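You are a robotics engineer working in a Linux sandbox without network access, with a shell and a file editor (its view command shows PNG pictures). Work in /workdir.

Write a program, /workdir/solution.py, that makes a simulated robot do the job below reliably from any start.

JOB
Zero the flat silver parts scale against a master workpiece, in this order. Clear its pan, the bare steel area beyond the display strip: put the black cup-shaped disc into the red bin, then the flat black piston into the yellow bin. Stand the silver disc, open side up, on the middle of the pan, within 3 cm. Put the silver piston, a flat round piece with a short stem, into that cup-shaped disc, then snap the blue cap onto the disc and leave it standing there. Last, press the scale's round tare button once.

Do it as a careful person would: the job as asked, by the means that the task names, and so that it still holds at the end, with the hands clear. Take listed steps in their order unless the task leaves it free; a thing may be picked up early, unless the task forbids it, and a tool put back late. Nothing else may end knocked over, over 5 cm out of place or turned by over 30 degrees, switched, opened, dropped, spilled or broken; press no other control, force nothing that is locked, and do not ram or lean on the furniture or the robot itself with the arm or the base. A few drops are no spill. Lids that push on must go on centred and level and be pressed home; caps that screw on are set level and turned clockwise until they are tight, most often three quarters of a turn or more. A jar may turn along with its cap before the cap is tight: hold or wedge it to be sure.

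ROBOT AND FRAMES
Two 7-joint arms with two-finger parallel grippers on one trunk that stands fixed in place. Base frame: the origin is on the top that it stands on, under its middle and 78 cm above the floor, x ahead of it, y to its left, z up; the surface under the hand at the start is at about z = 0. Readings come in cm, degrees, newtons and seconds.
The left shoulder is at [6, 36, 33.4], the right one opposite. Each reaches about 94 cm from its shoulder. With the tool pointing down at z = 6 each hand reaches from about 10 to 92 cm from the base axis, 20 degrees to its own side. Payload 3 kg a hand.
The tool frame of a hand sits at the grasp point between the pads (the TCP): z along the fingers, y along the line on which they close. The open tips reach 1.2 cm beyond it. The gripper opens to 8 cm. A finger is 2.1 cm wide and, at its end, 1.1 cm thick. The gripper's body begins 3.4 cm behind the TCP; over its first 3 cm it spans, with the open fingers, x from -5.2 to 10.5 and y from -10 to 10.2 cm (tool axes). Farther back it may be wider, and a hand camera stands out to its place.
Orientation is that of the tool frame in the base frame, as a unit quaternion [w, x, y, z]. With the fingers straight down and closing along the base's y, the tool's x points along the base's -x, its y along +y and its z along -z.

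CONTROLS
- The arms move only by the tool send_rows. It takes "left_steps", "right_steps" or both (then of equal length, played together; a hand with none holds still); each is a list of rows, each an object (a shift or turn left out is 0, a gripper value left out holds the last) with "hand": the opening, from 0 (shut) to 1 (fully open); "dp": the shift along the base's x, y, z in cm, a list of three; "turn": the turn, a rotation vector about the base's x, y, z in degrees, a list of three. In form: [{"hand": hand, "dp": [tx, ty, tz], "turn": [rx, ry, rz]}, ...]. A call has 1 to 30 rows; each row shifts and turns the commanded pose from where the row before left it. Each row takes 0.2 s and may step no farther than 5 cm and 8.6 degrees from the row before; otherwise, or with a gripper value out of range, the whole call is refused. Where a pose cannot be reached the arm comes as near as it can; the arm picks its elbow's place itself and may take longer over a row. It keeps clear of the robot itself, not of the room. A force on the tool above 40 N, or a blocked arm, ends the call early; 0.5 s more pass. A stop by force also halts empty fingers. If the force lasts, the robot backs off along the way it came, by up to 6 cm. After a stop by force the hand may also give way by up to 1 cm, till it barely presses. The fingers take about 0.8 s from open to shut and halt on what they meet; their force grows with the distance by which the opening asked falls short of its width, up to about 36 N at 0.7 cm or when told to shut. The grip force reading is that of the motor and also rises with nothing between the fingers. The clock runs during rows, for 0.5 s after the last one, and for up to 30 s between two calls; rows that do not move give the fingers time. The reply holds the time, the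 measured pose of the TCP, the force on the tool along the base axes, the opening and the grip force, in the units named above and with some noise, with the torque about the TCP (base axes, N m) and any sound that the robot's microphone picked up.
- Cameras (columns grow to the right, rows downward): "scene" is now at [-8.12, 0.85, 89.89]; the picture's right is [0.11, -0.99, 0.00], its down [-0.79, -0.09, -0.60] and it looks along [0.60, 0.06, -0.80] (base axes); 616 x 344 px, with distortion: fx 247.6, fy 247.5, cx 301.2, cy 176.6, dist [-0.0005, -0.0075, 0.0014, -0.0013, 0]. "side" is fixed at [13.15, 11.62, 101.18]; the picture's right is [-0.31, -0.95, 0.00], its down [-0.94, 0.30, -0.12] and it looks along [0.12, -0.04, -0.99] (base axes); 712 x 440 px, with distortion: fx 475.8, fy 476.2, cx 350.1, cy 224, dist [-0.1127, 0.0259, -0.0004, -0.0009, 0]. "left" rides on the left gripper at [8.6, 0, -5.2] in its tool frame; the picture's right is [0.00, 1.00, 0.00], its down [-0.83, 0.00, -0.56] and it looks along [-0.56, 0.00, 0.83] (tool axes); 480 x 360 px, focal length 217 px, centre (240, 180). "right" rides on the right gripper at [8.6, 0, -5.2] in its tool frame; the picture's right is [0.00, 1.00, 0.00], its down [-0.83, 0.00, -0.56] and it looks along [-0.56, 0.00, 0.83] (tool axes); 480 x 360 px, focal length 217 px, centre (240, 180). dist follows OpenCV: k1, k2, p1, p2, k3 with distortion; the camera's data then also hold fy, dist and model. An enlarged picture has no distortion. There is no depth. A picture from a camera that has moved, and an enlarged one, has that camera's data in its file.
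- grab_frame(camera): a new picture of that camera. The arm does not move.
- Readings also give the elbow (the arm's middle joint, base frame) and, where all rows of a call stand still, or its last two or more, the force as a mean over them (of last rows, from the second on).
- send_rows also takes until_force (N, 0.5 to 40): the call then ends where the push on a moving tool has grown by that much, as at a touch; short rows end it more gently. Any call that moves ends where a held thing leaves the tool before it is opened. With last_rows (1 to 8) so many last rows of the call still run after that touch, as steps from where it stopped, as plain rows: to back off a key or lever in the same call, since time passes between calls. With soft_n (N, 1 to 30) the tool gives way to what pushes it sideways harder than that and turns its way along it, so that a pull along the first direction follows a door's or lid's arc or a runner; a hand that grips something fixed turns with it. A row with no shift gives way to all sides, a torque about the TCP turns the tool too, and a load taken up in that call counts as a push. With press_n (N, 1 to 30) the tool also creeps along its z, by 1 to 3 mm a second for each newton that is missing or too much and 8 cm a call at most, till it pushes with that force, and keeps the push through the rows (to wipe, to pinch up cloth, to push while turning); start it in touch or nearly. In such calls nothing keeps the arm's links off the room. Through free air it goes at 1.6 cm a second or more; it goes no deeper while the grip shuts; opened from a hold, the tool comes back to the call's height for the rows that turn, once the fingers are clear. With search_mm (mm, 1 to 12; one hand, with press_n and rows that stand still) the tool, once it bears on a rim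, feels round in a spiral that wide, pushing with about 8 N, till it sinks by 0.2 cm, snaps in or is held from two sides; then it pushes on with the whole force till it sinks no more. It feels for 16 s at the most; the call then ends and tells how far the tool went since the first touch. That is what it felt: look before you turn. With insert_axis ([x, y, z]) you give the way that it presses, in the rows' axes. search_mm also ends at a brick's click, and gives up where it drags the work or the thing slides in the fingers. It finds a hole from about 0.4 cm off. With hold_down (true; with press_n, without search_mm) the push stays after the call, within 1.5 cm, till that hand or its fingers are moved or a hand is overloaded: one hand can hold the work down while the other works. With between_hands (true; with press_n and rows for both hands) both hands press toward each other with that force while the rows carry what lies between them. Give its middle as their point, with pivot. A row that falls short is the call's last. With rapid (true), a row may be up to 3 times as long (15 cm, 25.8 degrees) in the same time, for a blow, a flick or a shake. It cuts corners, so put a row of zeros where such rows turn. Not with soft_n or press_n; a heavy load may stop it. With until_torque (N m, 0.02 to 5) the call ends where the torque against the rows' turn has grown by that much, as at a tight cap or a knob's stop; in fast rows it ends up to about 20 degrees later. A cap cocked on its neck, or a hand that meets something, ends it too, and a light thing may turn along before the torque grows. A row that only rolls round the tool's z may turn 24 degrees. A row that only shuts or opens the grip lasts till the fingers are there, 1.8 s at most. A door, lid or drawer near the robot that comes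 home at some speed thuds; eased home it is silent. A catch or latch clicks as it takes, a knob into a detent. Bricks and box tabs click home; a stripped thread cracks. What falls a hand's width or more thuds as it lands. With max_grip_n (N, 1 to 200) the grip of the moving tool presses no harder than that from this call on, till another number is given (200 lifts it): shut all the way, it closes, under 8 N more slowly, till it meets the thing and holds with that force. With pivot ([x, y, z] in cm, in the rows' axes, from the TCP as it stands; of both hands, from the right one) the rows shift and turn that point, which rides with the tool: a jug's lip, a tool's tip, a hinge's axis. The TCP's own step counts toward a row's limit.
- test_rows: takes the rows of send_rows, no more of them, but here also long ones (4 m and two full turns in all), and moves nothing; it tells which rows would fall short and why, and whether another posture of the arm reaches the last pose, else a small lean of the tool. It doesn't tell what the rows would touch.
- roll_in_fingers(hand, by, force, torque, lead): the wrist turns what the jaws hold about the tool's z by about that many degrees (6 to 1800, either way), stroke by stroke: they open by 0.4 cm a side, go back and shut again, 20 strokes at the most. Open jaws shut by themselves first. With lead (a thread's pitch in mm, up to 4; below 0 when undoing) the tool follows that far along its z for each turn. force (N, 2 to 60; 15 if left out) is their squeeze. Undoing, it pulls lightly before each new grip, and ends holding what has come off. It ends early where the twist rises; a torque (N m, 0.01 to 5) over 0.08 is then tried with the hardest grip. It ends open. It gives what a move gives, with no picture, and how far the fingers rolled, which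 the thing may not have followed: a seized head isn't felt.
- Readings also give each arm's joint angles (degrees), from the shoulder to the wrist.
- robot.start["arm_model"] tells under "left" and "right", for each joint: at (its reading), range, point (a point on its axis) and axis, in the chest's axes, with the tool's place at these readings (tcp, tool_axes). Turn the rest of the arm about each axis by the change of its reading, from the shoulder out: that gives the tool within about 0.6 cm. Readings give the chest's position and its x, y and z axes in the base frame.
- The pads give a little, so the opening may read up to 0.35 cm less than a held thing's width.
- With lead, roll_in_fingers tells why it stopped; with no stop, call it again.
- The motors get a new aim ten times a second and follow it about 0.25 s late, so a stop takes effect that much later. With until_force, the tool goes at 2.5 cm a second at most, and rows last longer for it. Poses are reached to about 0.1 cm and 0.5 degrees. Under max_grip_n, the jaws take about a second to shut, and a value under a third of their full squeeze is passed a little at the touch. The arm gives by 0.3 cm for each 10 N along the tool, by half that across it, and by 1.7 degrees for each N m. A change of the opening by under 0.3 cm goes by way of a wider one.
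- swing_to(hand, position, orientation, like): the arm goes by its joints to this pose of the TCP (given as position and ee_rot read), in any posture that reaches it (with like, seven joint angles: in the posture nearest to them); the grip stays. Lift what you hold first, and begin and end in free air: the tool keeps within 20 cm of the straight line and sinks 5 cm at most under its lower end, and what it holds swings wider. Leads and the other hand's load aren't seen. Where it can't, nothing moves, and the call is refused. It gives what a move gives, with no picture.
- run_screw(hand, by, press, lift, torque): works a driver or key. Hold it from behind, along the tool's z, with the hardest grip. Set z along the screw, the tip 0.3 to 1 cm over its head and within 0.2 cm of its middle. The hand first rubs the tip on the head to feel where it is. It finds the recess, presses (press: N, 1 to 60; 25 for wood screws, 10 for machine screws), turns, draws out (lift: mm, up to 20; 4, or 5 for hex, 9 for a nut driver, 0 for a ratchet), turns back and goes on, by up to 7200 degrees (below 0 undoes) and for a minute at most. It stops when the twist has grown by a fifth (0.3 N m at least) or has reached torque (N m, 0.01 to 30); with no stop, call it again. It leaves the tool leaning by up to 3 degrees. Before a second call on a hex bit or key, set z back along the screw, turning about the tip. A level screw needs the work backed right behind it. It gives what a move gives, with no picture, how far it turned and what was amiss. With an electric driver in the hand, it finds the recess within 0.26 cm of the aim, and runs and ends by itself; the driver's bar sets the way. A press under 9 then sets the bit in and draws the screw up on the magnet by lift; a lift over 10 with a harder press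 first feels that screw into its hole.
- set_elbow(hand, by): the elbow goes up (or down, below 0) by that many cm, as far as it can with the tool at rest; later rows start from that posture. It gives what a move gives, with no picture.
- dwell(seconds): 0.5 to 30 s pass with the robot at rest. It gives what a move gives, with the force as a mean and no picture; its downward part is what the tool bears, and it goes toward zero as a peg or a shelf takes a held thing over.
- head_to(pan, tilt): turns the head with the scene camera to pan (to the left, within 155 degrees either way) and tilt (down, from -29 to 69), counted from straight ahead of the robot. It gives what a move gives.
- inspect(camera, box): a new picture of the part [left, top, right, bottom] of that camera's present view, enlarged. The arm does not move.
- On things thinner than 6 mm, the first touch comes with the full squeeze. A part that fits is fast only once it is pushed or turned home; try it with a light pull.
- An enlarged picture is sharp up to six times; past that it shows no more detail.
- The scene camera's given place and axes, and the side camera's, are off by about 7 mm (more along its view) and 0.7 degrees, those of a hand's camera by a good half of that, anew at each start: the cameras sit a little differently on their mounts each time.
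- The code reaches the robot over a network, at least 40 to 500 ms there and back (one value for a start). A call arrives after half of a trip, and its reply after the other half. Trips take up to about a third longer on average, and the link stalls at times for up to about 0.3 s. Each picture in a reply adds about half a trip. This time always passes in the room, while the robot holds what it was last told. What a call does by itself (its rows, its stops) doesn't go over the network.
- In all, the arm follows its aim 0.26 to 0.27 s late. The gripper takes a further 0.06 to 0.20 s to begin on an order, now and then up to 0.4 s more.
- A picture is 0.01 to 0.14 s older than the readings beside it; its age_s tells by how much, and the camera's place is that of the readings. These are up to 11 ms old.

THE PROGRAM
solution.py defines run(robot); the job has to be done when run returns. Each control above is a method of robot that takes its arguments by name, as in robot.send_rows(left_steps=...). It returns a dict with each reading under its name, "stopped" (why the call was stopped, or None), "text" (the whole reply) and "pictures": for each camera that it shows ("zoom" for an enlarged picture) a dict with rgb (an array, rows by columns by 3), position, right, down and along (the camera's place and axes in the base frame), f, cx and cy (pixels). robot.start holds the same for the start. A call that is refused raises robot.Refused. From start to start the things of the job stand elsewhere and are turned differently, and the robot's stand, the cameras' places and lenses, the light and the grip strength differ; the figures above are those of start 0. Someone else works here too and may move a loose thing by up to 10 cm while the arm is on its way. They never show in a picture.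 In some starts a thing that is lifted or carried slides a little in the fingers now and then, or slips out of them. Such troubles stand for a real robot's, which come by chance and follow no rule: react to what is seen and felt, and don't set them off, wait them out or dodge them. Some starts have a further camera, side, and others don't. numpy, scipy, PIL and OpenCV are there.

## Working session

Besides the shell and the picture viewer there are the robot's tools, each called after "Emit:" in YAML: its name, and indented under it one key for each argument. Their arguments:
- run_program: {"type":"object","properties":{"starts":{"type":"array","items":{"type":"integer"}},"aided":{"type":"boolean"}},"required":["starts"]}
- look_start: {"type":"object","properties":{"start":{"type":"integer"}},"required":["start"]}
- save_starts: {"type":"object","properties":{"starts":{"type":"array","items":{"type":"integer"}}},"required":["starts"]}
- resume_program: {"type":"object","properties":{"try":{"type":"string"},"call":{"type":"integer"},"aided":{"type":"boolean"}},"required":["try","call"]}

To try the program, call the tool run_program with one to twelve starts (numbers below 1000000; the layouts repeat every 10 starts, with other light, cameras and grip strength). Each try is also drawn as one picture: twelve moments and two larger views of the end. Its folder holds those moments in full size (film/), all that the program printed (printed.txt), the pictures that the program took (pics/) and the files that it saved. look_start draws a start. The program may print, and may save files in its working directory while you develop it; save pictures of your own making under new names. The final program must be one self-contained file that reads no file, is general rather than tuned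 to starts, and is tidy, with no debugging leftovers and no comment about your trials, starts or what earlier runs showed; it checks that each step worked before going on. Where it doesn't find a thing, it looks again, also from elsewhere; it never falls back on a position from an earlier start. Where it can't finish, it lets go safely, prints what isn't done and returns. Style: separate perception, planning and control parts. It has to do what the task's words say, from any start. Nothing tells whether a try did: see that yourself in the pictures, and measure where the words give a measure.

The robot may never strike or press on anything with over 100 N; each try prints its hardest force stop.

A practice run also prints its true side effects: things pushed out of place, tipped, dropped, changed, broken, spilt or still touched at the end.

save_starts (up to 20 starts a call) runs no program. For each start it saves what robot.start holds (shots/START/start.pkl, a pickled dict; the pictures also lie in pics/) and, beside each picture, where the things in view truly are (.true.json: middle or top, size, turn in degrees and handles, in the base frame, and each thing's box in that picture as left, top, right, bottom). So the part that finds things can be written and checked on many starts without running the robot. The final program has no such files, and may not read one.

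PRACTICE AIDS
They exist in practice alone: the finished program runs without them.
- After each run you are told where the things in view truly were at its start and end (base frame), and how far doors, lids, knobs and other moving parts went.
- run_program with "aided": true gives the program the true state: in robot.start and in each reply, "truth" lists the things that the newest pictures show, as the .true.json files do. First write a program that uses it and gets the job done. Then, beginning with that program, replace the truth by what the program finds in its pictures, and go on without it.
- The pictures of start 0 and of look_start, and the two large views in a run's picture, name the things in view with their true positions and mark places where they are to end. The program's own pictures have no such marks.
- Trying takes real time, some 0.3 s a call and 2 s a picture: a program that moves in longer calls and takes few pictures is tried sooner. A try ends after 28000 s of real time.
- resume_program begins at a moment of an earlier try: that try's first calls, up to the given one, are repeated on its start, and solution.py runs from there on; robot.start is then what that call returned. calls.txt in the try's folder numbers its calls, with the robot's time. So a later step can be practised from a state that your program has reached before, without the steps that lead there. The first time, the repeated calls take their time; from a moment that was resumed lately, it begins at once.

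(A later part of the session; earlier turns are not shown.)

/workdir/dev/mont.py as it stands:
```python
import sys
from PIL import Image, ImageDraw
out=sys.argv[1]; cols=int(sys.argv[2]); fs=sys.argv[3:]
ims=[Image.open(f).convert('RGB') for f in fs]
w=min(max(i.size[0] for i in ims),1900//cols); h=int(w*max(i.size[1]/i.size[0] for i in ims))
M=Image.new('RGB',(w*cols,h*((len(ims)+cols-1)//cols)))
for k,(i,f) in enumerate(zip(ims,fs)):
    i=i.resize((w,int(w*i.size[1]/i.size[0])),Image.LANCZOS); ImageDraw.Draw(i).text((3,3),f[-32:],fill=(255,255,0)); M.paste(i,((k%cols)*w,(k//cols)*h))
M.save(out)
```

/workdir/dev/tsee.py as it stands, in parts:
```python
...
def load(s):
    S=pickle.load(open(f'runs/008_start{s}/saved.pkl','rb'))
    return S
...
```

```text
truly, at the end (base frame, cm): disc middle [32.6, 22.6, 1.4], turned -150.0 degrees; rejects bin middle [32.3, 23.0, 2.5], turned -165.0 degrees; piston middle [38.8, -28.7, 1.1], turned 7.0 degrees; pistons bin middle [38.4, -29.0, 2.5], turned -23.0 degrees; disc middle [23.2, 5.5, 3.1], turned -46.0 degrees; parts scale pan top [23.3, 5.5, 1.8], turned -90.0 degrees; piston middle [23.3, 5.5, 3.1], turned -136.0 degrees; parts scale tare button middle [15.3, 0.3, 1.9], slid to -0.0 (shut 0.0, open 0.2); pallet gate middle [37.1, 65.0, 13.5], slid to 0.0 (shut 0.0, open 2.4); press lever middle [33.5, 90.5, 32.0], turned to -0.0 degrees (shut 0.0, open 90.0); destination switch middle [34.3, 55.3, 6.4], turned to -45.0 degrees (shut -45.0, open 45.0); main switch middle [39.6, 55.3, 6.4], turned to 90.0 degrees (shut 0.0, open 90.0); belt speed dial middle [34.1, 48.5, 6.4], turned to 0.0 degrees (shut -45.0, open 45.0); emergency stop middle [39.0, 39.9, 8.1], slid to 0.0 (shut 0.0, open 0.8); conveyor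 start button middle [33.2, 43.8, 6.0], slid to -0.0 (shut 0.0, open 0.4); conveyor stop button middle [33.2, 39.9, 6.0], slid to -0.0 (shut 0.0, open 0.4)
truly, parts that move: parts scale tare button slides from 0 (shut) to 2 (open) mm: -0 at the start, -0 to -0 on the way, -0 at the end; emergency stop slides from 0 (shut) to 8 (open) mm: 0 at the start, 0 to 0 on the way, 0 at the end; main switch turns from 0 (shut) to 90 (open) degrees: 90 at the start, 90 to 90 on the way, 90 at the end; conveyor stop button slides from 0 (shut) to 4 (open) mm: -0 at the start, -0 to -0 on the way, -0 at the end; conveyor start button slides from 0 (shut) to 4 (open) mm: -0 at the start, -0 to -0 on the way, -0 at the end; belt speed dial turns from -45 (shut) to 45 (open) degrees: 0 at the start, 0 to 0 on the way, 0 at the end; destination switch turns from -45 (shut) to 45 (open) degrees: -45 at the start, -45 to -45 on the way, -45 at the end; pallet gate slides from 0 (shut) to 24 (open) mm: 0 at the start, 0 to 0 on the way, 0 at the end
Done.

start 195: the program ran to its end; ended at 503 s after 240 calls; force stops 0; side effects: none; picture: runs/075_start195/film.png
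truly, at the start (base frame, cm): disc middle [31.8, -8.2, 2.9], turned 38.0 degrees; rejects bin middle [29.0, 24.2, 2.5], turned -152.0 degrees; piston middle [26.2, 0.4, 2.6], turned -75.0 degrees; pistons bin middle [37.3, -34.8, 2.5], turned -7.0 degrees; disc middle [13.9, 10.1, 1.3], turned 53.0 degrees; parts scale pan top [28.3, -2.8, 1.8], turned -90.0 degrees; piston middle [39.3, 8.5, 0.8], turned 19.0 degrees; parts scale tare button middle [20.3, -8.0, 1.9], slid to -0.0 (shut 0.0, open 0.2); disc middle [51.4, 11.1, 16.1], turned 0.0 degrees; emergency stop middle [44.0, 39.9, 8.1], slid to 0.0 (shut 0.0, open 0.8); pallet plate middle [54.5, 4.8, 13.0], turned 0.0 degrees; conveyor stop button middle [38.2, 39.9, 6.0], slid to -0.0 (shut 0.0, open 0.4); conveyor start button middle [38.2, 43.8, 6.0], slid to -0.0 (shut 0.0, open 0.4); belt speed dial middle [39.1, 48.5, 6.4], turned to 0.0 degrees (shut -45.0, open 45.0); main switch middle [44.6, 55.3, 6.4], turned to 90.0 degrees (shut 0.0, open 90.0); cap middle [37.0, -14.9, 0.4], turned 0.0 degrees
truly, at the end (base frame, cm): disc middle [29.1, 24.5, 1.4], turned 86.0 degrees; rejects bin middle [29.0, 24.2, 2.5], turned -152.0 degrees; piston middle [37.1, -34.3, 1.1], turned -85.0 degrees; pistons bin middle [37.3, -34.8, 2.5], turned -7.0 degrees; disc middle [28.5, -2.5, 3.1], turned 51.0 degrees; parts scale pan top [28.3, -2.8, 1.8], turned -90.0 degrees; piston middle [28.5, -2.6, 3.1], turned 20.0 degrees; parts scale tare button middle [20.3, -8.0, 1.9], slid to -0.0 (shut 0.0, open 0.2); pallet gate middle [42.1, 65.0, 13.5], slid to 0.0 (shut 0.0, open 2.4); destination switch middle [39.3, 55.3, 6.4], turned to -45.0 degrees (shut -45.0, open 45.0); belt speed dial middle [39.1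, 48.5, 6.4], turned to 0.0 degrees (shut -45.0, open 45.0); main switch middle [44.6, 55.3, 6.4], turned to 90.0 degrees (shut 0.0, open 90.0); conveyor start button middle [38.2, 43.8, 6.0], slid to -0.0 (shut 0.0, open 0.4); emergency stop middle [44.0, 39.9, 8.1], slid to 0.0 (shut 0.0, open 0.8); conveyor stop button middle [38.2, 39.9, 6.0], slid to -0.0 (shut 0.0, open 0.4); disc tray middle [21.5, 55.0, 0.8], turned 0.0 degrees
truly, parts that move: parts scale tare button slides from 0 (shut) to 2 (open) mm: -0 at the start, -0 to -0 on the way, -0 at the end; emergency stop slides from 0 (shut) to 8 (open) mm: 0 at the start, 0 to 0 on the way, 0 at the end; conveyor stop button slides from 0 (shut) to 4 (open) mm: -0 at the start, -0 to -0 on the way, -0 at the end; conveyor start button slides from 0 (shut) to 4 (open) mm: -0 at the start, -0 to -0 on the way, -0 at the end; belt speed dial turns from -45 (shut) to 45 (open) degrees: 0 at the start, 0 to 0 on the way, 0 at the end; main switch turns from 0 (shut) to 90 (open) degrees: 90 at the start, 90 to 90 on the way, 90 at the end; pallet gate slides from 0 (shut) to 24 (open) mm: 0 at the start, 0 to 0 on the way, 0 at the end; destination switch turns from -45 (shut) to 45 (open) degrees: -45 at the start, -45 to -45 on the way, -45 at the end
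Setback: the silver disc was not where it had been seen.
Done.

start 196: the program ran to its end; ended at 780 s after 570 calls; force stops 0; side effects: none; picture: runs/075_start196/film.png
truly, at the start (base frame, cm): disc middle [26.9, 1.2, 2.9], turned -35.0 degrees; rejects bin middle [38.2, 29.2, 2.5], turned -23.0 degrees; piston middle [35.4, 6.0, 2.6], turned 106.0 degrees; pistons bin middle [41.5, -18.4, 2.5], turned 107.0 degrees; disc middle [19.7, 17.7, 1.3], turned -88.0 degrees; parts scale pan top [31.8, 6.1, 1.8], turned -90.0 degrees; piston middle [40.5, 10.0, 0.8], turned 0.0 degrees; parts scale tare button middle [23.8, 0.9, 1.9], slid to -0.0 (shut 0.0, open 0.2); emergency stop middle [39.0, 44.9, 8.1], slid to 0.0 (shut 0.0, open 0.8); pallet plate middle [49.5, 9.8, 13.0], turned 0.0 degrees; disc middle [46.4, 16.1, 16.1], turned 0.0 degrees; conveyor stop button middle [33.2, 44.9, 6.0], slid to -0.0 (shut 0.0, open 0.4); conveyor start button middle [33.2, 48.8, 6.0], slid to -0.0 (shut 0.0, open 0.4); belt speed dial middle [34.1, 53.5, 6.4], turned to 0.0 degrees (shut -45.0, open 45.0); main switch middle [39.6, 60.3, 6.4], turned to 90.0 degrees (shut 0.0, open 90.0); destination switch middle [34.3, 60.3, 6.4], turned to -45.0 degrees (shut -45.0, open 45.0)
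truly, at the end (base frame, cm): disc middle [37.4, 29.2, 1.4], turned -105.0 degrees; rejects bin middle [38.2, 29.2, 2.5], turned -23.0 degrees; piston middle [41.8, -18.4, 1.1], turned 124.0 degrees; pistons bin middle [41.5, -18.4, 2.5], turned 107.0 degrees; disc middle [31.7, 5.9, 3.1], turned -75.0 degrees; parts scale pan top [31.8, 6.1, 1.8], turned -90.0 degrees; piston middle [47.8, 15.6, 0.8], turned -6.0 degrees; parts scale tare button middle [23.8, 0.9, 1.9], slid to -0.0 (shut 0.0, open 0.2); pallet gate middle [37.1, 70.0, 13.5], slid to 0.0 (shut 0.0, open 2.4); destination switch middle [34.3, 60.3, 6.4], turned to -45.0 degrees (shut -45.0, open 45.0); belt speed dial middle [34.1, 53.5, 6.4], turned to 0.0 degrees (shut -45.0, open 45.0); main switch middle [39.6, 60.3, 6.4], turned to 90.0 degrees (shut 0.0, open 90.0); emergency stop middle [39.0, 44.9, 8.1], slid to 0.0 (shut 0.0, open 0.8); conveyor start button middle [33.2, 48.8, 6.0], slid to -0.0 (shut 0.0, open 0.4); conveyor stop button middle [33.2, 44.9, 6.0], slid to -0.0 (shut 0.0, open 0.4)
truly, parts that move: parts scale tare button slides from 0 (shut) to 2 (open) mm: -0 at the start, -0 to -0 on the way, -0 at the end; emergency stop slides from 0 (shut) to 8 (open) mm: 0 at the start, 0 to 0 on the way, 0 at the end; conveyor stop button slides from 0 (shut) to 4 (open) mm: -0 at the start, -0 to -0 on the way, -0 at the end; conveyor start button slides from 0 (shut) to 4 (open) mm: -0 at the start, -0 to -0 on the way, -0 at the end; belt speed dial turns from -45 (shut) to 45 (open) degrees: 0 at the start, 0 to 0 on the way, 0 at the end; main switch turns from 0 (shut) to 90 (open) degrees: 90 at the start, 90 to 90 on the way, 90 at the end; destination switch turns from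 -45 (shut) to 45 (open) degrees: -45 at the start, -45 to -45 on the way, -45 at the end; pallet gate slides from 0 (shut) to 24 (open) mm: 0 at the start, 0 to 0 on the way, 0 at the end
Setback: the silver piston was no longer under the fingers.
Setback: there is no room to pick up the tipped silver piston.
Setback: cannot find the silver piston.
Setback: cannot find the silver piston.
Setback: cannot find the silver piston.
Setback: there is no room to pick up the tipped silver piston.
Not done: put the silver piston into the disc; snap the blue cap on; press the tare button.

start 197: the program ran to its end; ended at 375 s after 182 calls; force stops 0; side effects: none; picture: runs/075_start197/film.png
truly, at the start (base frame, cm): disc middle [40.8, 1.3, 2.9], turned -11.0 degrees; rejects bin middle [38.3, 28.0, 2.5], turned 21.0 degrees; piston middle [37.0, 6.8, 2.6], turned -168.0 degrees; pistons bin middle [47.9, -24.4, 2.5], turned 166.0 degrees; disc middle [34.9, 14.4, 1.3], turned 76.0 degrees; parts scale pan top [36.7, 1.1, 1.8], turned -90.0 degrees; piston middle [47.3, 9.6, 0.8], turned 2.0 degrees; parts scale tare button middle [28.7, -4.1, 1.9], slid to -0.0 (shut 0.0, open 0.2); disc middle [56.4, 11.1, 16.1], turned 0.0 degrees; emergency stop middle [49.0, 39.9, 8.1], slid to 0.0 (shut 0.0, open 0.8); conveyor stop button middle [43.2, 39.9, 6.0], slid to -0.0 (shut 0.0, open 0.4); pallet plate middle [59.5, 4.8, 13.0], turned 0.0 degrees; conveyor start button middle [43.2, 43.8, 6.0], slid to -0.0 (shut 0.0, open 0.4); belt speed dial middle [44.1, 48.5, 6.4], turned to 0.0 degrees (shut -45.0, open 45.0); main switch middle [49.6, 55.3, 6.4], turned to 90.0 degrees (shut 0.0, open 90.0); destination switch middle [44.3,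 55.3, 6.4], turned to -45.0 degrees (shut -45.0, open 45.0)
truly, at the end (base frame, cm): disc middle [38.1, 27.2, 1.4], turned -1.0 degrees; rejects bin middle [38.2, 28.0, 2.5], turned 21.0 degrees; piston middle [47.7, -24.9, 1.1], turned -171.0 degrees; pistons bin middle [47.9, -24.4, 2.5], turned 166.0 degrees; disc middle [36.7, 0.8, 3.1], turned 73.0 degrees; parts scale pan top [36.7, 1.1, 1.8], turned -90.0 degrees; piston middle [36.7, 0.8, 3.1], turned 1.0 degrees; parts scale tare button middle [28.7, -4.1, 1.9], slid to -0.0 (shut 0.0, open 0.2); pallet gate middle [47.1, 65.0, 13.5], slid to 0.0 (shut 0.0, open 2.4); press lever middle [43.5, 90.5, 32.0], turned to -0.0 degrees (shut 0.0, open 90.0); destination switch middle [44.3, 55.3, 6.4], turned to -45.0 degrees (shut -45.0, open 45.0); belt speed dial middle [44.1, 48.5, 6.4], turned to 0.0 degrees (shut -45.0, open 45.0); main switch middle [49.6, 55.3, 6.4], turned to 90.0 degrees (shut 0.0, open 90.0); conveyor start button middle [43.2, 43.8, 6.0], slid to -0.0 (shut 0.0, open 0.4); emergency stop middle [49.0, 39.9, 8.1], slid to 0.0 (shut 0.0, open 0.8); conveyor stop button middle [43.2, 39.9, 6.0], slid to -0.0 (shut 0.0, open 0.4)
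truly, parts that move: parts scale tare button slides from 0 (shut) to 2 (open) mm: -0 at the start, -0 to -0 on the way, -0 at the end; emergency stop slides from 0 (shut) to 8 (open) mm: 0 at the start, 0 to 0 on the way, 0 at the end; conveyor stop button slides from 0 (shut) to 4 (open) mm: -0 at the start, -0 to -0 on the way, -0 at the end; conveyor start button slides from 0 (shut) to 4 (open) mm: -0 at the start, -0 to -0 on the way, -0 at the end; belt speed dial turns from -45 (shut) to 45 (open) degrees: 0 at the start, 0 to 0 on the way, 0 at the end; main switch turns from 0 (shut) to 90 (open) degrees: 90 at the start, 90 to 90 on the way, 90 at the end; destination switch turns from -45 (shut) to 45 (open) degrees: -45 at the start, -45 to -45 on the way, -45 at the end; pallet gate slides from 0 (shut) to 24 (open) mm: 0 at the start, 0 to 0 on the way, 0 at the end
Done.

start 198: the program ran to its end; ended at 459 s after 231 calls; force stops 0; side effects: none; picture: runs/075_start198/film.png
truly, at the start (base frame, cm): disc middle [22.1, -13.1, 2.9], turned 97.0 degrees; rejects bin middle [23.7, 18.7, 2.5], turned -157.0 degrees; piston middle [23.3, -4.4, 2.6], turned 0.0 degrees; pistons bin middle [27.2, -35.9, 2.5], turned -140.0 degrees; disc middle [14.9, 6.4, 1.3], turned 97.0 degrees; parts scale pan top [23.3, -7.9, 1.8], turned -90.0 degrees; piston middle [39.8, 0.6, 0.8], turned 28.0 degrees; parts scale tare button middle [15.3, -13.1, 1.9], slid to -0.0 (shut 0.0, open 0.2); pallet plate middle [49.5, 4.8, 13.0], turned 0.0 degrees; disc middle [46.4, 11.1, 16.1], turned 0.0 degrees; cap middle [32.0, -20.0, 0.4], turned 0.0 degrees; parts scale middle [21.5, -7.9, 0.9], turned -90.0 degrees
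truly, at the end (base frame, cm): disc middle [23.6, 18.0, 1.4], turned 127.0 degrees; rejects bin middle [23.7, 18.7, 2.5], turned -157.0 degrees; piston middle [28.7, -34.6, 1.1], turned -10.0 degrees; pistons bin middle [27.2, -35.9, 2.5], turned -140.0 degrees; disc middle [23.1, -7.8, 3.1], turned 90.0 degrees; parts scale pan top [23.3, -7.9, 1.8], turned -90.0 degrees; piston middle [23.2, -7.9, 3.1], turned 29.0 degrees; parts scale tare button middle [15.3, -13.1, 1.9], slid to -0.0 (shut 0.0, open 0.2); pallet gate middle [37.1, 65.0, 13.5], slid to 0.0 (shut 0.0, open 2.4); destination switch middle [34.3, 55.3, 6.4], turned to -45.0 degrees (shut -45.0, open 45.0); main switch middle [39.6, 55.3, 6.4], turned to 90.0 degrees (shut 0.0, open 90.0); belt speed dial middle [34.1, 48.5, 6.4], turned to 0.0 degrees (shut -45.0, open 45.0); emergency stop middle [39.0, 39.9, 8.1], slid to 0.0 (shut 0.0, open 0.8); conveyor start button middle [33.2, 43.8, 6.0], slid to -0.0 (shut 0.0, open 0.4); conveyor stop button middle [33.2, 39.9, 6.0], slid to -0.0 (shut 0.0, open 0.4); measure button middle [23.6, 76.0, 2.7], slid to -0.0 (shut 0.0, open 0.4)
truly, parts that move: parts scale tare button slides from 0 (shut) to 2 (open) mm: -0 at the start, -0 to -0 on the way, -0 at the end; pallet gate slides from 0 (shut) to 24 (open) mm: 0 at the start, 0 to 0 on the way, 0 at the end; destination switch turns from -45 (shut) to 45 (open) degrees: -45 at the start, -45 to -45 on the way, -45 at the end; main switch turns from 0 (shut) to 90 (open) degrees: 90 at the start, 90 to 90 on the way, 90 at the end; belt speed dial turns from -45 (shut) to 45 (open) degrees: 0 at the start, 0 to 0 on the way, 0 at the end; emergency stop slides from 0 (shut) to 8 (open) mm: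 0 at the start, 0 to 0 on the way, 0 at the end; conveyor start button slides from 0 (shut) to 4 (open) mm: -0 at the start, -0 to -0 on the way, -0 at the end; conveyor stop button slides from 0 (shut) to 4 (open) mm: -0 at the start, -0 to -0 on the way, -0 at the end
Setback: the silver disc was not where it had been seen.
Done.

start 199: the program ran to its end; ended at 378 s after 210 calls; force stops 0; side effects: none; picture: runs/075_start199/film.png
truly, at the start (base frame, cm): disc middle [30.7, -10.6, 2.9], turned 72.0 degrees; rejects bin middle [32.4, 23.5, 2.5], turned 101.0 degrees; piston middle [29.7, -3.0, 2.6], turned 47.0 degrees; pistons bin middle [37.8, -38.9, 2.5], turned -180.0 degrees; disc middle [29.2, 9.7, 1.3], turned -141.0 degrees; parts scale pan top [28.3, -7.9, 1.8], turned -90.0 degrees; piston middle [44.6, 0.3, 0.8], turned -21.0 degrees; parts scale tare button middle [20.3, -13.1, 1.9], slid to -0.0 (shut 0.0, open 0.2); disc middle [51.4, 6.1, 16.1], turned 0.0 degrees; pallet plate middle [54.5, -0.2, 13.0], turned 0.0 degrees; emergency stop middle [44.0, 34.9, 8.1], slid to 0.0 (shut 0.0, open 0.8); conveyor stop button middle [38.2, 34.9, 6.0], slid to -0.0 (shut 0.0, open 0.4); conveyor start button middle [38.2, 38.8, 6.0], slid to -0.0 (shut 0.0, open 0.4); belt speed dial middle [39.1, 43.5, 6.4], turned to 0.0 degrees (shut -45.0, open 45.0); cap middle [37.0, -19.9, 0.4], turned 0.0 degrees
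truly, at the end (base frame, cm): disc middle [32.4, 23.5, 1.4], turned 51.0 degrees; rejects bin middle [32.4, 23.5, 2.5], turned 101.0 degrees; piston middle [40.0, -39.0, 1.1], turned -4.0 degrees; pistons bin middle [37.8, -38.9, 2.5], turned -180.0 degrees; disc middle [28.1, -8.0, 3.1], turned -147.0 degrees; parts scale pan top [28.3, -7.9, 1.8], turned -90.0 degrees; piston middle [28.0, -8.0, 3.1], turned -62.0 degrees; parts scale tare button middle [20.3, -13.1, 1.9], slid to -0.0 (shut 0.0, open 0.2); pallet gate middle [42.1, 60.0, 13.5], slid to 0.0 (shut 0.0, open 2.4); press lever middle [38.5, 85.5, 32.0], turned to -0.0 degrees (shut 0.0, open 90.0); destination switch middle [39.3, 50.3, 6.4], turned to -45.0 degrees (shut -45.0, open 45.0); main switch middle [44.6, 50.3, 6.4], turned to 90.0 degrees (shut 0.0, open 90.0); belt speed dial middle [39.1, 43.5, 6.4], turned to 0.0 degrees (shut -45.0, open 45.0); press ram middle [35.0, 90.0, 19.5], slid to 0.0 (shut 0.0, open 6.6); conveyor start button middle [38.2, 38.8, 6.0], slid to -0.0 (shut 0.0, open 0.4); emergency stop middle [44.0, 34.9, 8.1], slid to 0.0 (shut 0.0, open 0.8)
truly, parts that move: parts scale tare button slides from 0 (shut) to 2 (open) mm: -0 at the start, -0 to -0 on the way, -0 at the end; emergency stop slides from 0 (shut) to 8 (open) mm: 0 at the start, 0 to 0 on the way, 0 at the end; conveyor stop button slides from 0 (shut) to 4 (open) mm: -0 at the start, -0 to -0 on the way, -0 at the end; conveyor start button slides from 0 (shut) to 4 (open) mm: -0 at the start, -0 to -0 on the way, -0 at the end; belt speed dial turns from -45 (shut) to 45 (open) degrees: 0 at the start, 0 to 0 on the way, 0 at the end; pallet gate slides from 0 (shut) to 24 (open) mm: 0 at the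 start, 0 to 0 on the way, 0 at the end; destination switch turns from -45 (shut) to 45 (open) degrees: -45 at the start, -45 to -45 on the way, -45 at the end; main switch turns from 0 (shut) to 90 (open) degrees: 90 at the start, 90 to 90 on the way, 90 at the end
Done.

start 200: the program ran to its end; ended at 326 s after 203 calls; force stops 0; side effects: none; picture: runs/075_start200/film.png
truly, at the start (base frame, cm): disc middle [30.8, 6.7, 2.9], turned -151.0 degrees; rejects bin middle [39.5, 31.0, 2.5], turned -84.0 degrees; piston middle [36.3, 13.3, 2.6], turned -117.0 degrees; pistons bin middle [49.5, -13.6, 2.5], turned 88.0 degrees; disc middle [25.3, 22.3, 1.3], turned 169.0 degrees; parts scale pan top [33.3, 10.2, 1.8], turned -90.0 degrees; piston middle [48.0, 10.4, 0.8], turned -123.0 degrees; parts scale tare button middle [25.3, 5.0, 1.9], slid to -0.0 (shut 0.0, open 0.2); pallet plate middle [59.5, 9.8, 13.0], turned 0.0 degrees; emergency stop middle [49.0, 44.9, 8.1], slid to 0.0 (shut 0.0, open 0.8); disc middle [56.4, 16.1, 16.1], turned 0.0 degrees; conveyor stop button middle [43.2, 44.9, 6.0], slid to -0.0 (shut 0.0, open 0.4); conveyor start button middle [43.2, 48.8, 6.0], slid to -0.0 (shut 0.0, open 0.4); belt speed dial middle [44.1, 53.5, 6.4], turned to 0.0 degrees (shut -45.0, open 45.0); main switch middle [49.6, 60.3, 6.4], turned to 90.0 degrees (shut 0.0, open 90.0); destination switch middle [44.3, 60.3, 6.4], turned to -45.0 degrees (shut -45.0, open 45.0)
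truly, at the end (base frame, cm): disc middle [39.9, 31.1, 1.4], turned 179.0 degrees; rejects bin middle [39.5, 31.0, 2.5], turned -84.0 degrees; piston middle [49.5, -13.9, 1.1], turned -146.0 degrees; pistons bin middle [49.5, -13.6, 2.5], turned 88.0 degrees; disc middle [33.3, 10.5, 3.1], turned 178.0 degrees; parts scale pan top [33.3, 10.2, 1.8], turned -90.0 degrees; piston middle [33.2, 10.5, 3.1], turned -122.0 degrees; parts scale tare button middle [25.3, 5.0, 1.9], slid to -0.0 (shut 0.0, open 0.2); pallet gate middle [47.1, 70.0, 13.5], slid to 0.0 (shut 0.0, open 2.4); belt speed dial middle [44.1, 53.5, 6.4], turned to 0.0 degrees (shut -45.0, open 45.0); destination switch middle [44.3, 60.3, 6.4], turned to -45.0 degrees (shut -45.0, open 45.0); conveyor start button middle [43.2, 48.8, 6.0], slid to -0.0 (shut 0.0, open 0.4); main switch middle [49.6, 60.3, 6.4], turned to 90.0 degrees (shut 0.0, open 90.0); emergency stop middle [49.0, 44.9, 8.1], slid to 0.0 (shut 0.0, open 0.8); conveyor stop button middle [43.2, 44.9, 6.0], slid to -0.0 (shut 0.0, open 0.4); press lever middle [43.5, 95.5, 32.0], turned to -0.0 degrees (shut 0.0, open 90.0)
truly, parts that move: parts scale tare button slides from 0 (shut) to 2 (open) mm: -0 at the start, -0 to -0 on the way, -0 at the end; emergency stop slides from 0 (shut) to 8 (open) mm: 0 at the start, 0 to 0 on the way, 0 at the end; conveyor stop button slides from 0 (shut) to 4 (open) mm: -0 at the start, -0 to -0 on the way, -0 at the end; conveyor start button slides from 0 (shut) to 4 (open) mm: -0 at the start, -0 to -0 on the way, -0 at the end; belt speed dial turns from -45 (shut) to 45 (open) degrees: 0 at the start, 0 to 0 on the way, 0 at the end; main switch turns from 0 (shut) to 90 (open) degrees: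 90 at the start, 90 to 90 on the way, 90 at the end; destination switch turns from -45 (shut) to 45 (open) degrees: -45 at the start, -45 to -45 on the way, -45 at the end; pallet gate slides from 0 (shut) to 24 (open) mm: 0 at the start, 0 to 0 on the way, 0 at the end
Setback: the silver piston was no longer under the fingers.
Done.

start 201: the program ran to its end; ended at 456 s after 234 calls; force stops 0; side effects: none; picture: runs/075_start201/film.png
truly, at the start (base frame, cm): disc middle [26.0, -6.3, 2.9], turned 133.0 degrees; rejects bin middle [30.3, 30.7, 2.5], turned 11.0 degrees; piston middle [30.8, 4.4, 2.6], turned 67.0 degrees; pistons bin middle [35.9, -24.0, 2.5], turned -4.0 degrees; disc middle [24.5, 16.5, 1.3], turned -167.0 degrees; parts scale pan top [28.3, -0.5, 1.8], turned -90.0 degrees; piston middle [39.4, 4.1, 0.8], turned -43.0 degrees; parts scale tare button middle [20.3, -5.7, 1.9], slid to -0.0 (shut 0.0, open 0.2); disc middle [51.4, 16.1, 16.1], turned 0.0 degrees; pallet plate middle [54.5, 9.8, 13.0], turned 0.0 degrees; emergency stop middle [44.0, 44.9, 8.1], slid to 0.0 (shut 0.0, open 0.8); conveyor stop button middle [38.2, 44.9, 6.0], slid to -0.0 (shut 0.0, open 0.4); conveyor start button middle [38.2, 48.8, 6.0], slid to -0.0 (shut 0.0, open 0.4); cap middle [37.0, -12.5, 0.4], turned 0.0 degrees; belt speed dial middle [39.1, 53.5, 6.4], turned to 0.0 degrees (shut -45.0, open 45.0); main switch middle [44.6, 60.3, 6.4], turned to 90.0 degrees (shut 0.0, open 90.0)
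truly, at the end (base frame, cm): disc middle [30.6, 31.5, 1.4], turned 153.0 degrees; rejects bin middle [30.3, 30.7, 2.5], turned 11.0 degrees; piston middle [36.5, -23.4, 1.1], turned 57.0 degrees; pistons bin middle [35.9, -24.0, 2.5], turned -4.0 degrees; disc middle [28.1, -0.7, 3.1], turned -162.0 degrees; parts scale pan top [28.3, -0.5, 1.8], turned -90.0 degrees; piston middle [28.1, -0.7, 3.1], turned -42.0 degrees; parts scale tare button middle [20.3, -5.7, 1.9], slid to -0.0 (shut 0.0, open 0.2); pallet gate middle [42.1, 70.0, 13.5], slid to 0.0 (shut 0.0, open 2.4); belt speed dial middle [39.1, 53.5, 6.4], turned to 0.0 degrees (shut -45.0, open 45.0); destination switch middle [39.3, 60.3, 6.4], turned to -45.0 degrees (shut -45.0, open 45.0); conveyor start button middle [38.2, 48.8, 6.0], slid to -0.0 (shut 0.0, open 0.4); main switch middle [44.6, 60.3, 6.4], turned to 90.0 degrees (shut 0.0, open 90.0); emergency stop middle [44.0, 44.9, 8.1], slid to 0.0 (shut 0.0, open 0.8); conveyor stop button middle [38.2, 44.9, 6.0], slid to -0.0 (shut 0.0, open 0.4); press lever middle [38.5, 95.5, 32.0], turned to -0.0 degrees (shut 0.0, open 90.0)
truly, parts that move: parts scale tare button slides from 0 (shut) to 2 (open) mm: -0 at the start, -0 to -0 on the way, -0 at the end; emergency stop slides from 0 (shut) to 8 (open) mm: 0 at the start, 0 to 0 on the way, 0 at the end; conveyor stop button slides from 0 (shut) to 4 (open) mm: -0 at the start, -0 to -0 on the way, -0 at the end; conveyor start button slides from 0 (shut) to 4 (open) mm: -0 at the start, -0 to -0 on the way, -0 at the end; belt speed dial turns from -45 (shut) to 45 (open) degrees: 0 at the start, 0 to 0 on the way, 0 at the end; main switch turns from 0 (shut) to 90 (open) degrees: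 90 at the start, 90 to 90 on the way, 90 at the end; pallet gate slides from 0 (shut) to 24 (open) mm: 0 at the start, 0 to 0 on the way, 0 at the end; destination switch turns from -45 (shut) to 45 (open) degrees: -45 at the start, -45 to -45 on the way, -45 at the end
Setback: the silver piston was no longer under the fingers.
Done.

start 202: the program ran to its end; ended at 370 s after 214 calls; force stops 0; side effects: none; picture: runs/075_start202/film.png
truly, at the start (base frame, cm): disc middle [26.4, -9.1, 2.9], turned 82.0 degrees; rejects bin middle [28.5, 18.9, 2.5], turned -75.0 degrees; piston middle [24.3, -2.6, 2.6], turned -93.0 degrees; pistons bin middle [39.5, -29.2, 2.5], turned 172.0 degrees; disc middle [15.5, 9.5, 1.3], turned 166.0 degrees; parts scale pan top [23.3, -4.8, 1.8], turned -90.0 degrees; piston middle [35.5, -1.4, 0.8], turned -10.0 degrees; parts scale tare button middle [15.3, -10.0, 1.9], slid to -0.0 (shut 0.0, open 0.2); disc middle [46.4, 11.1, 16.1], turned 0.0 degrees; pallet plate middle [49.5, 4.8, 13.0], turned 0.0 degrees; emergency stop middle [39.0, 39.9, 8.1], slid to 0.0 (shut 0.0, open 0.8); cap middle [32.0, -16.8, 0.4], turned 0.0 degrees; conveyor stop button middle [33.2, 39.9, 6.0], slid to -0.0 (shut 0.0, open 0.4); conveyor start button middle [33.2, 43.8, 6.0], slid to -0.0 (shut 0.0, open 0.4)
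truly, at the end (base frame, cm): disc middle [32.9, 22.3, 1.4], turned 54.0 degrees; rejects bin middle [33.1, 22.5, 2.5], turned -77.0 degrees; piston middle [41.9, -29.7, 1.1], turned -103.0 degrees; pistons bin middle [39.5, -29.2, 2.5], turned 172.0 degrees; disc middle [23.1, -4.7, 3.1], turned 160.0 degrees; parts scale pan top [23.3, -4.8, 1.8], turned -90.0 degrees; piston middle [23.1, -4.8, 3.1], turned 40.0 degrees; parts scale tare button middle [15.3, -10.0, 1.9], slid to -0.0 (shut 0.0, open 0.2); pallet gate middle [37.1, 65.0, 13.5], slid to 0.0 (shut 0.0, open 2.4); press lever middle [33.5, 90.5, 32.0], turned to -0.0 degrees (shut 0.0, open 90.0); destination switch middle [34.3, 55.3, 6.4], turned to -45.0 degrees (shut -45.0, open 45.0); main switch middle [39.6, 55.3, 6.4], turned to 90.0 degrees (shut 0.0, open 90.0); belt speed dial middle [34.1, 48.5, 6.4], turned to 0.0 degrees (shut -45.0, open 45.0); emergency stop middle [39.0, 39.9, 8.1], slid to 0.0 (shut 0.0, open 0.8); conveyor start button middle [33.2, 43.8, 6.0], slid to -0.0 (shut 0.0, open 0.4); conveyor stop button middle [33.2, 39.9, 6.0], slid to -0.0 (shut 0.0, open 0.4)
truly, parts that move: parts scale tare button slides from 0 (shut) to 2 (open) mm: -0 at the start, -0 to -0 on the way, -0 at the end; emergency stop slides from 0 (shut) to 8 (open) mm: 0 at the start, 0 to 0 on the way, 0 at the end; conveyor stop button slides from 0 (shut) to 4 (open) mm: -0 at the start, -0 to -0 on the way, -0 at the end; conveyor start button slides from 0 (shut) to 4 (open) mm: -0 at the start, -0 to -0 on the way, -0 at the end; pallet gate slides from 0 (shut) to 24 (open) mm: 0 at the start, 0 to 0 on the way, 0 at the end; press lever turns from 0 (shut) to 90 (open) degrees: -0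 at the start, -0 to -0 on the way, -0 at the end; destination switch turns from -45 (shut) to 45 (open) degrees: -45 at the start, -45 to -45 on the way, -45 at the end; main switch turns from 0 (shut) to 90 (open) degrees: 90 at the start, 90 to 90 on the way, 90 at the end
Done.
```

View /workdir/runs/075_start196/film.png

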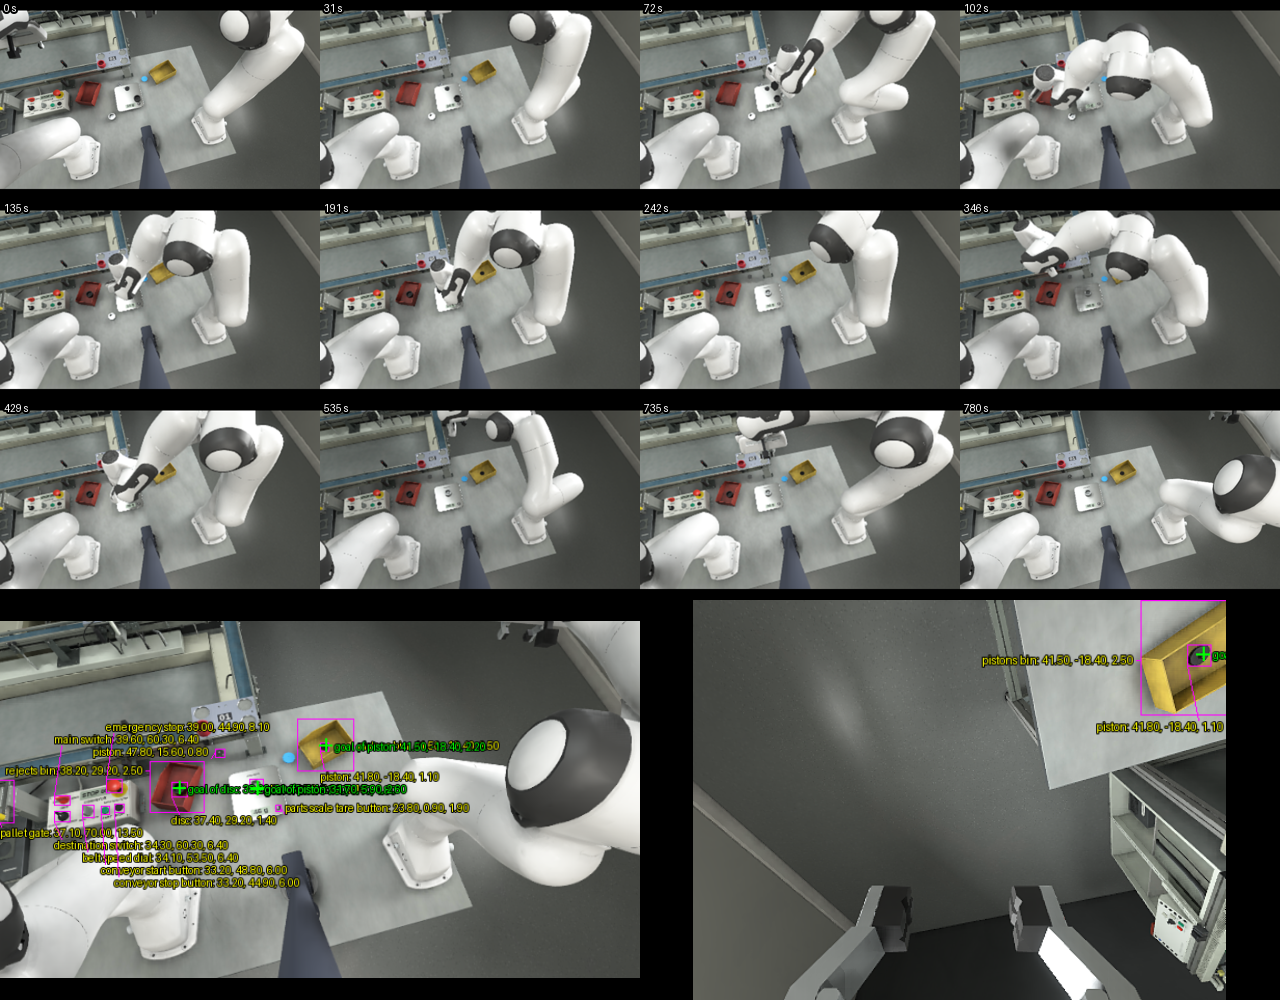

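```bash
cd /workdir && python - <<'E'
import json,glob,numpy as np
for f in sorted(glob.glob('runs/075_start196/pics/*.json')):
    d=json.load(open(f)); 
    P=np.array([47.8,15.6,0.8])-np.array(d['position']); 
    c=np.array([P@d['right'],P@d['down'],P@d['along']]); u=d['f']*c[:2]/c[2]+[d['cx'],d['cy']]
    n=int(f.split('/')[-1][:3])
    if 90<n<200: print(f.split('/')[-1], np.round(d['position'],0), round(d['f']), u.round(), end=' | ')
E
```

```text
092_right.json [27.  5. 16.] 217 [304. 265.] | 093_zoom.json [27.  5. 16.] 1063 [555. 618.] | 095_zoom.json [27.  4. 10.] 1011 [604. 566.] | 103_right.json [ 34. -22.  14.] 217 [493. 294.] | 111_right.json [ 34. -22.  20.] 217 [452. 257.] | 112_zoom.json [ 34. -22.  20.] 1042 [1258.  717.] | 119_right.json [19.  9. 14.] 217 [-105.  205.] | 120_zoom.json [19.  9. 14.] 822 [-1074.   276.] | 122_zoom.json [18.  9. 10.] 772 [-1344.   267.] | 128_zoom.json [32. -3. 11.] 579 [-254.  255.] | 129_right.json [32. -3. 11.] 217 [ 57. 292.] | 137_zoom.json [32. -3. 19.] 840 [-295.  434.] | 138_right.json [32. -3. 18.] 217 [104. 225.] | 143_right.json [29. 10. 11.] 217 [297. 212.] | 144_zoom.json [29. 10. 11.] 1197 [547. 428.] | 146_zoom.json [30. 10.  5.] 1255 [668. 392.] | 151_right.json [28. 12. 11.] 217 [312. 209.] | 152_zoom.json [28. 12. 11.] 1221 [644. 411.] | 156_right.json [34. 10. 31.] 217 [278. 201.] | 157_zoom.json [34. 10. 31.] 394 [505. 366.] | 158_zoom.json [34. 10. 31.] 394 [505. 137.] | 159_zoom.json [34. 10. 31.] 394 [112. 366.] | 160_zoom.json [34. 10. 31.] 394 [112. 137.] | 161_zoom.json [34. 10. 31.] 1302 [ 418. -340.] | 162_zoom.json [34. 10. 31.] 1302 [238. 170.] | 163_zoom.json [34. 10. 31.] 1302 [592. 254.] | 167_right.json [42.  4. 37.] 217 [310. 144.] | 168_zoom.json [42.  4. 37.] 394 [564. 262.] | 169_zoom.json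 [42.  4. 37.] 394 [564.  33.] | 170_zoom.json [42.  4. 37.] 394 [172. 262.] | 171_zoom.json [42.  4. 37.] 394 [172.  33.] | 172_zoom.json [42.  4. 37.] 1302 [290. -89.] | 175_right.json [24. -0. 35.] 217 [324. 239.] | 176_zoom.json [24. -0. 35.] 394 [590. 435.] | 177_zoom.json [24. -0. 35.] 394 [590. 206.] | 178_zoom.json [24. -0. 35.] 394 [197. 435.] | 179_zoom.json [24. -0. 35.] 394 [197. 206.] | 180_zoom.json [24. -0. 35.] 1302 [243. 170.] | 181_zoom.json [24. -0. 35.] 1302 [555. 992.] | 185_right.json [46.  4. 43.] 217 [303. 115.] | 186_zoom.json [46.  4. 43.] 394 [550. 210.] | 187_zoom.json [46.  4. 43.] 394 [550. -19.] | 188_zoom.json [46.  4. 43.] 394 [157. 210.] | 189_zoom.json [46.  4. 43.] 394 [157. -19.] | 190_zoom.json [46.  4. 43.] 1302 [298.  50.] | 191_zoom.json [46.  4. 43.] 1302 [-14. 236.] | 194_zoom.json [43. 15. 21.] 1132 [  -0. -176.] | 198_zoom.json [49. 15. 21.] 1132 [ 304. -255.] | 
```

```bash
cd /workdir && p=runs/075_start196/pics; python dev/mont.py /tmp/m.png 3 $p/143_right.png $p/144_zoom.png $p/151_right.png $p/156_right.png $p/162_zoom.png $p/180_zoom.png $p/092_right.png $p/119_right.png $p/129_right.png
```

```text
(no output)
```

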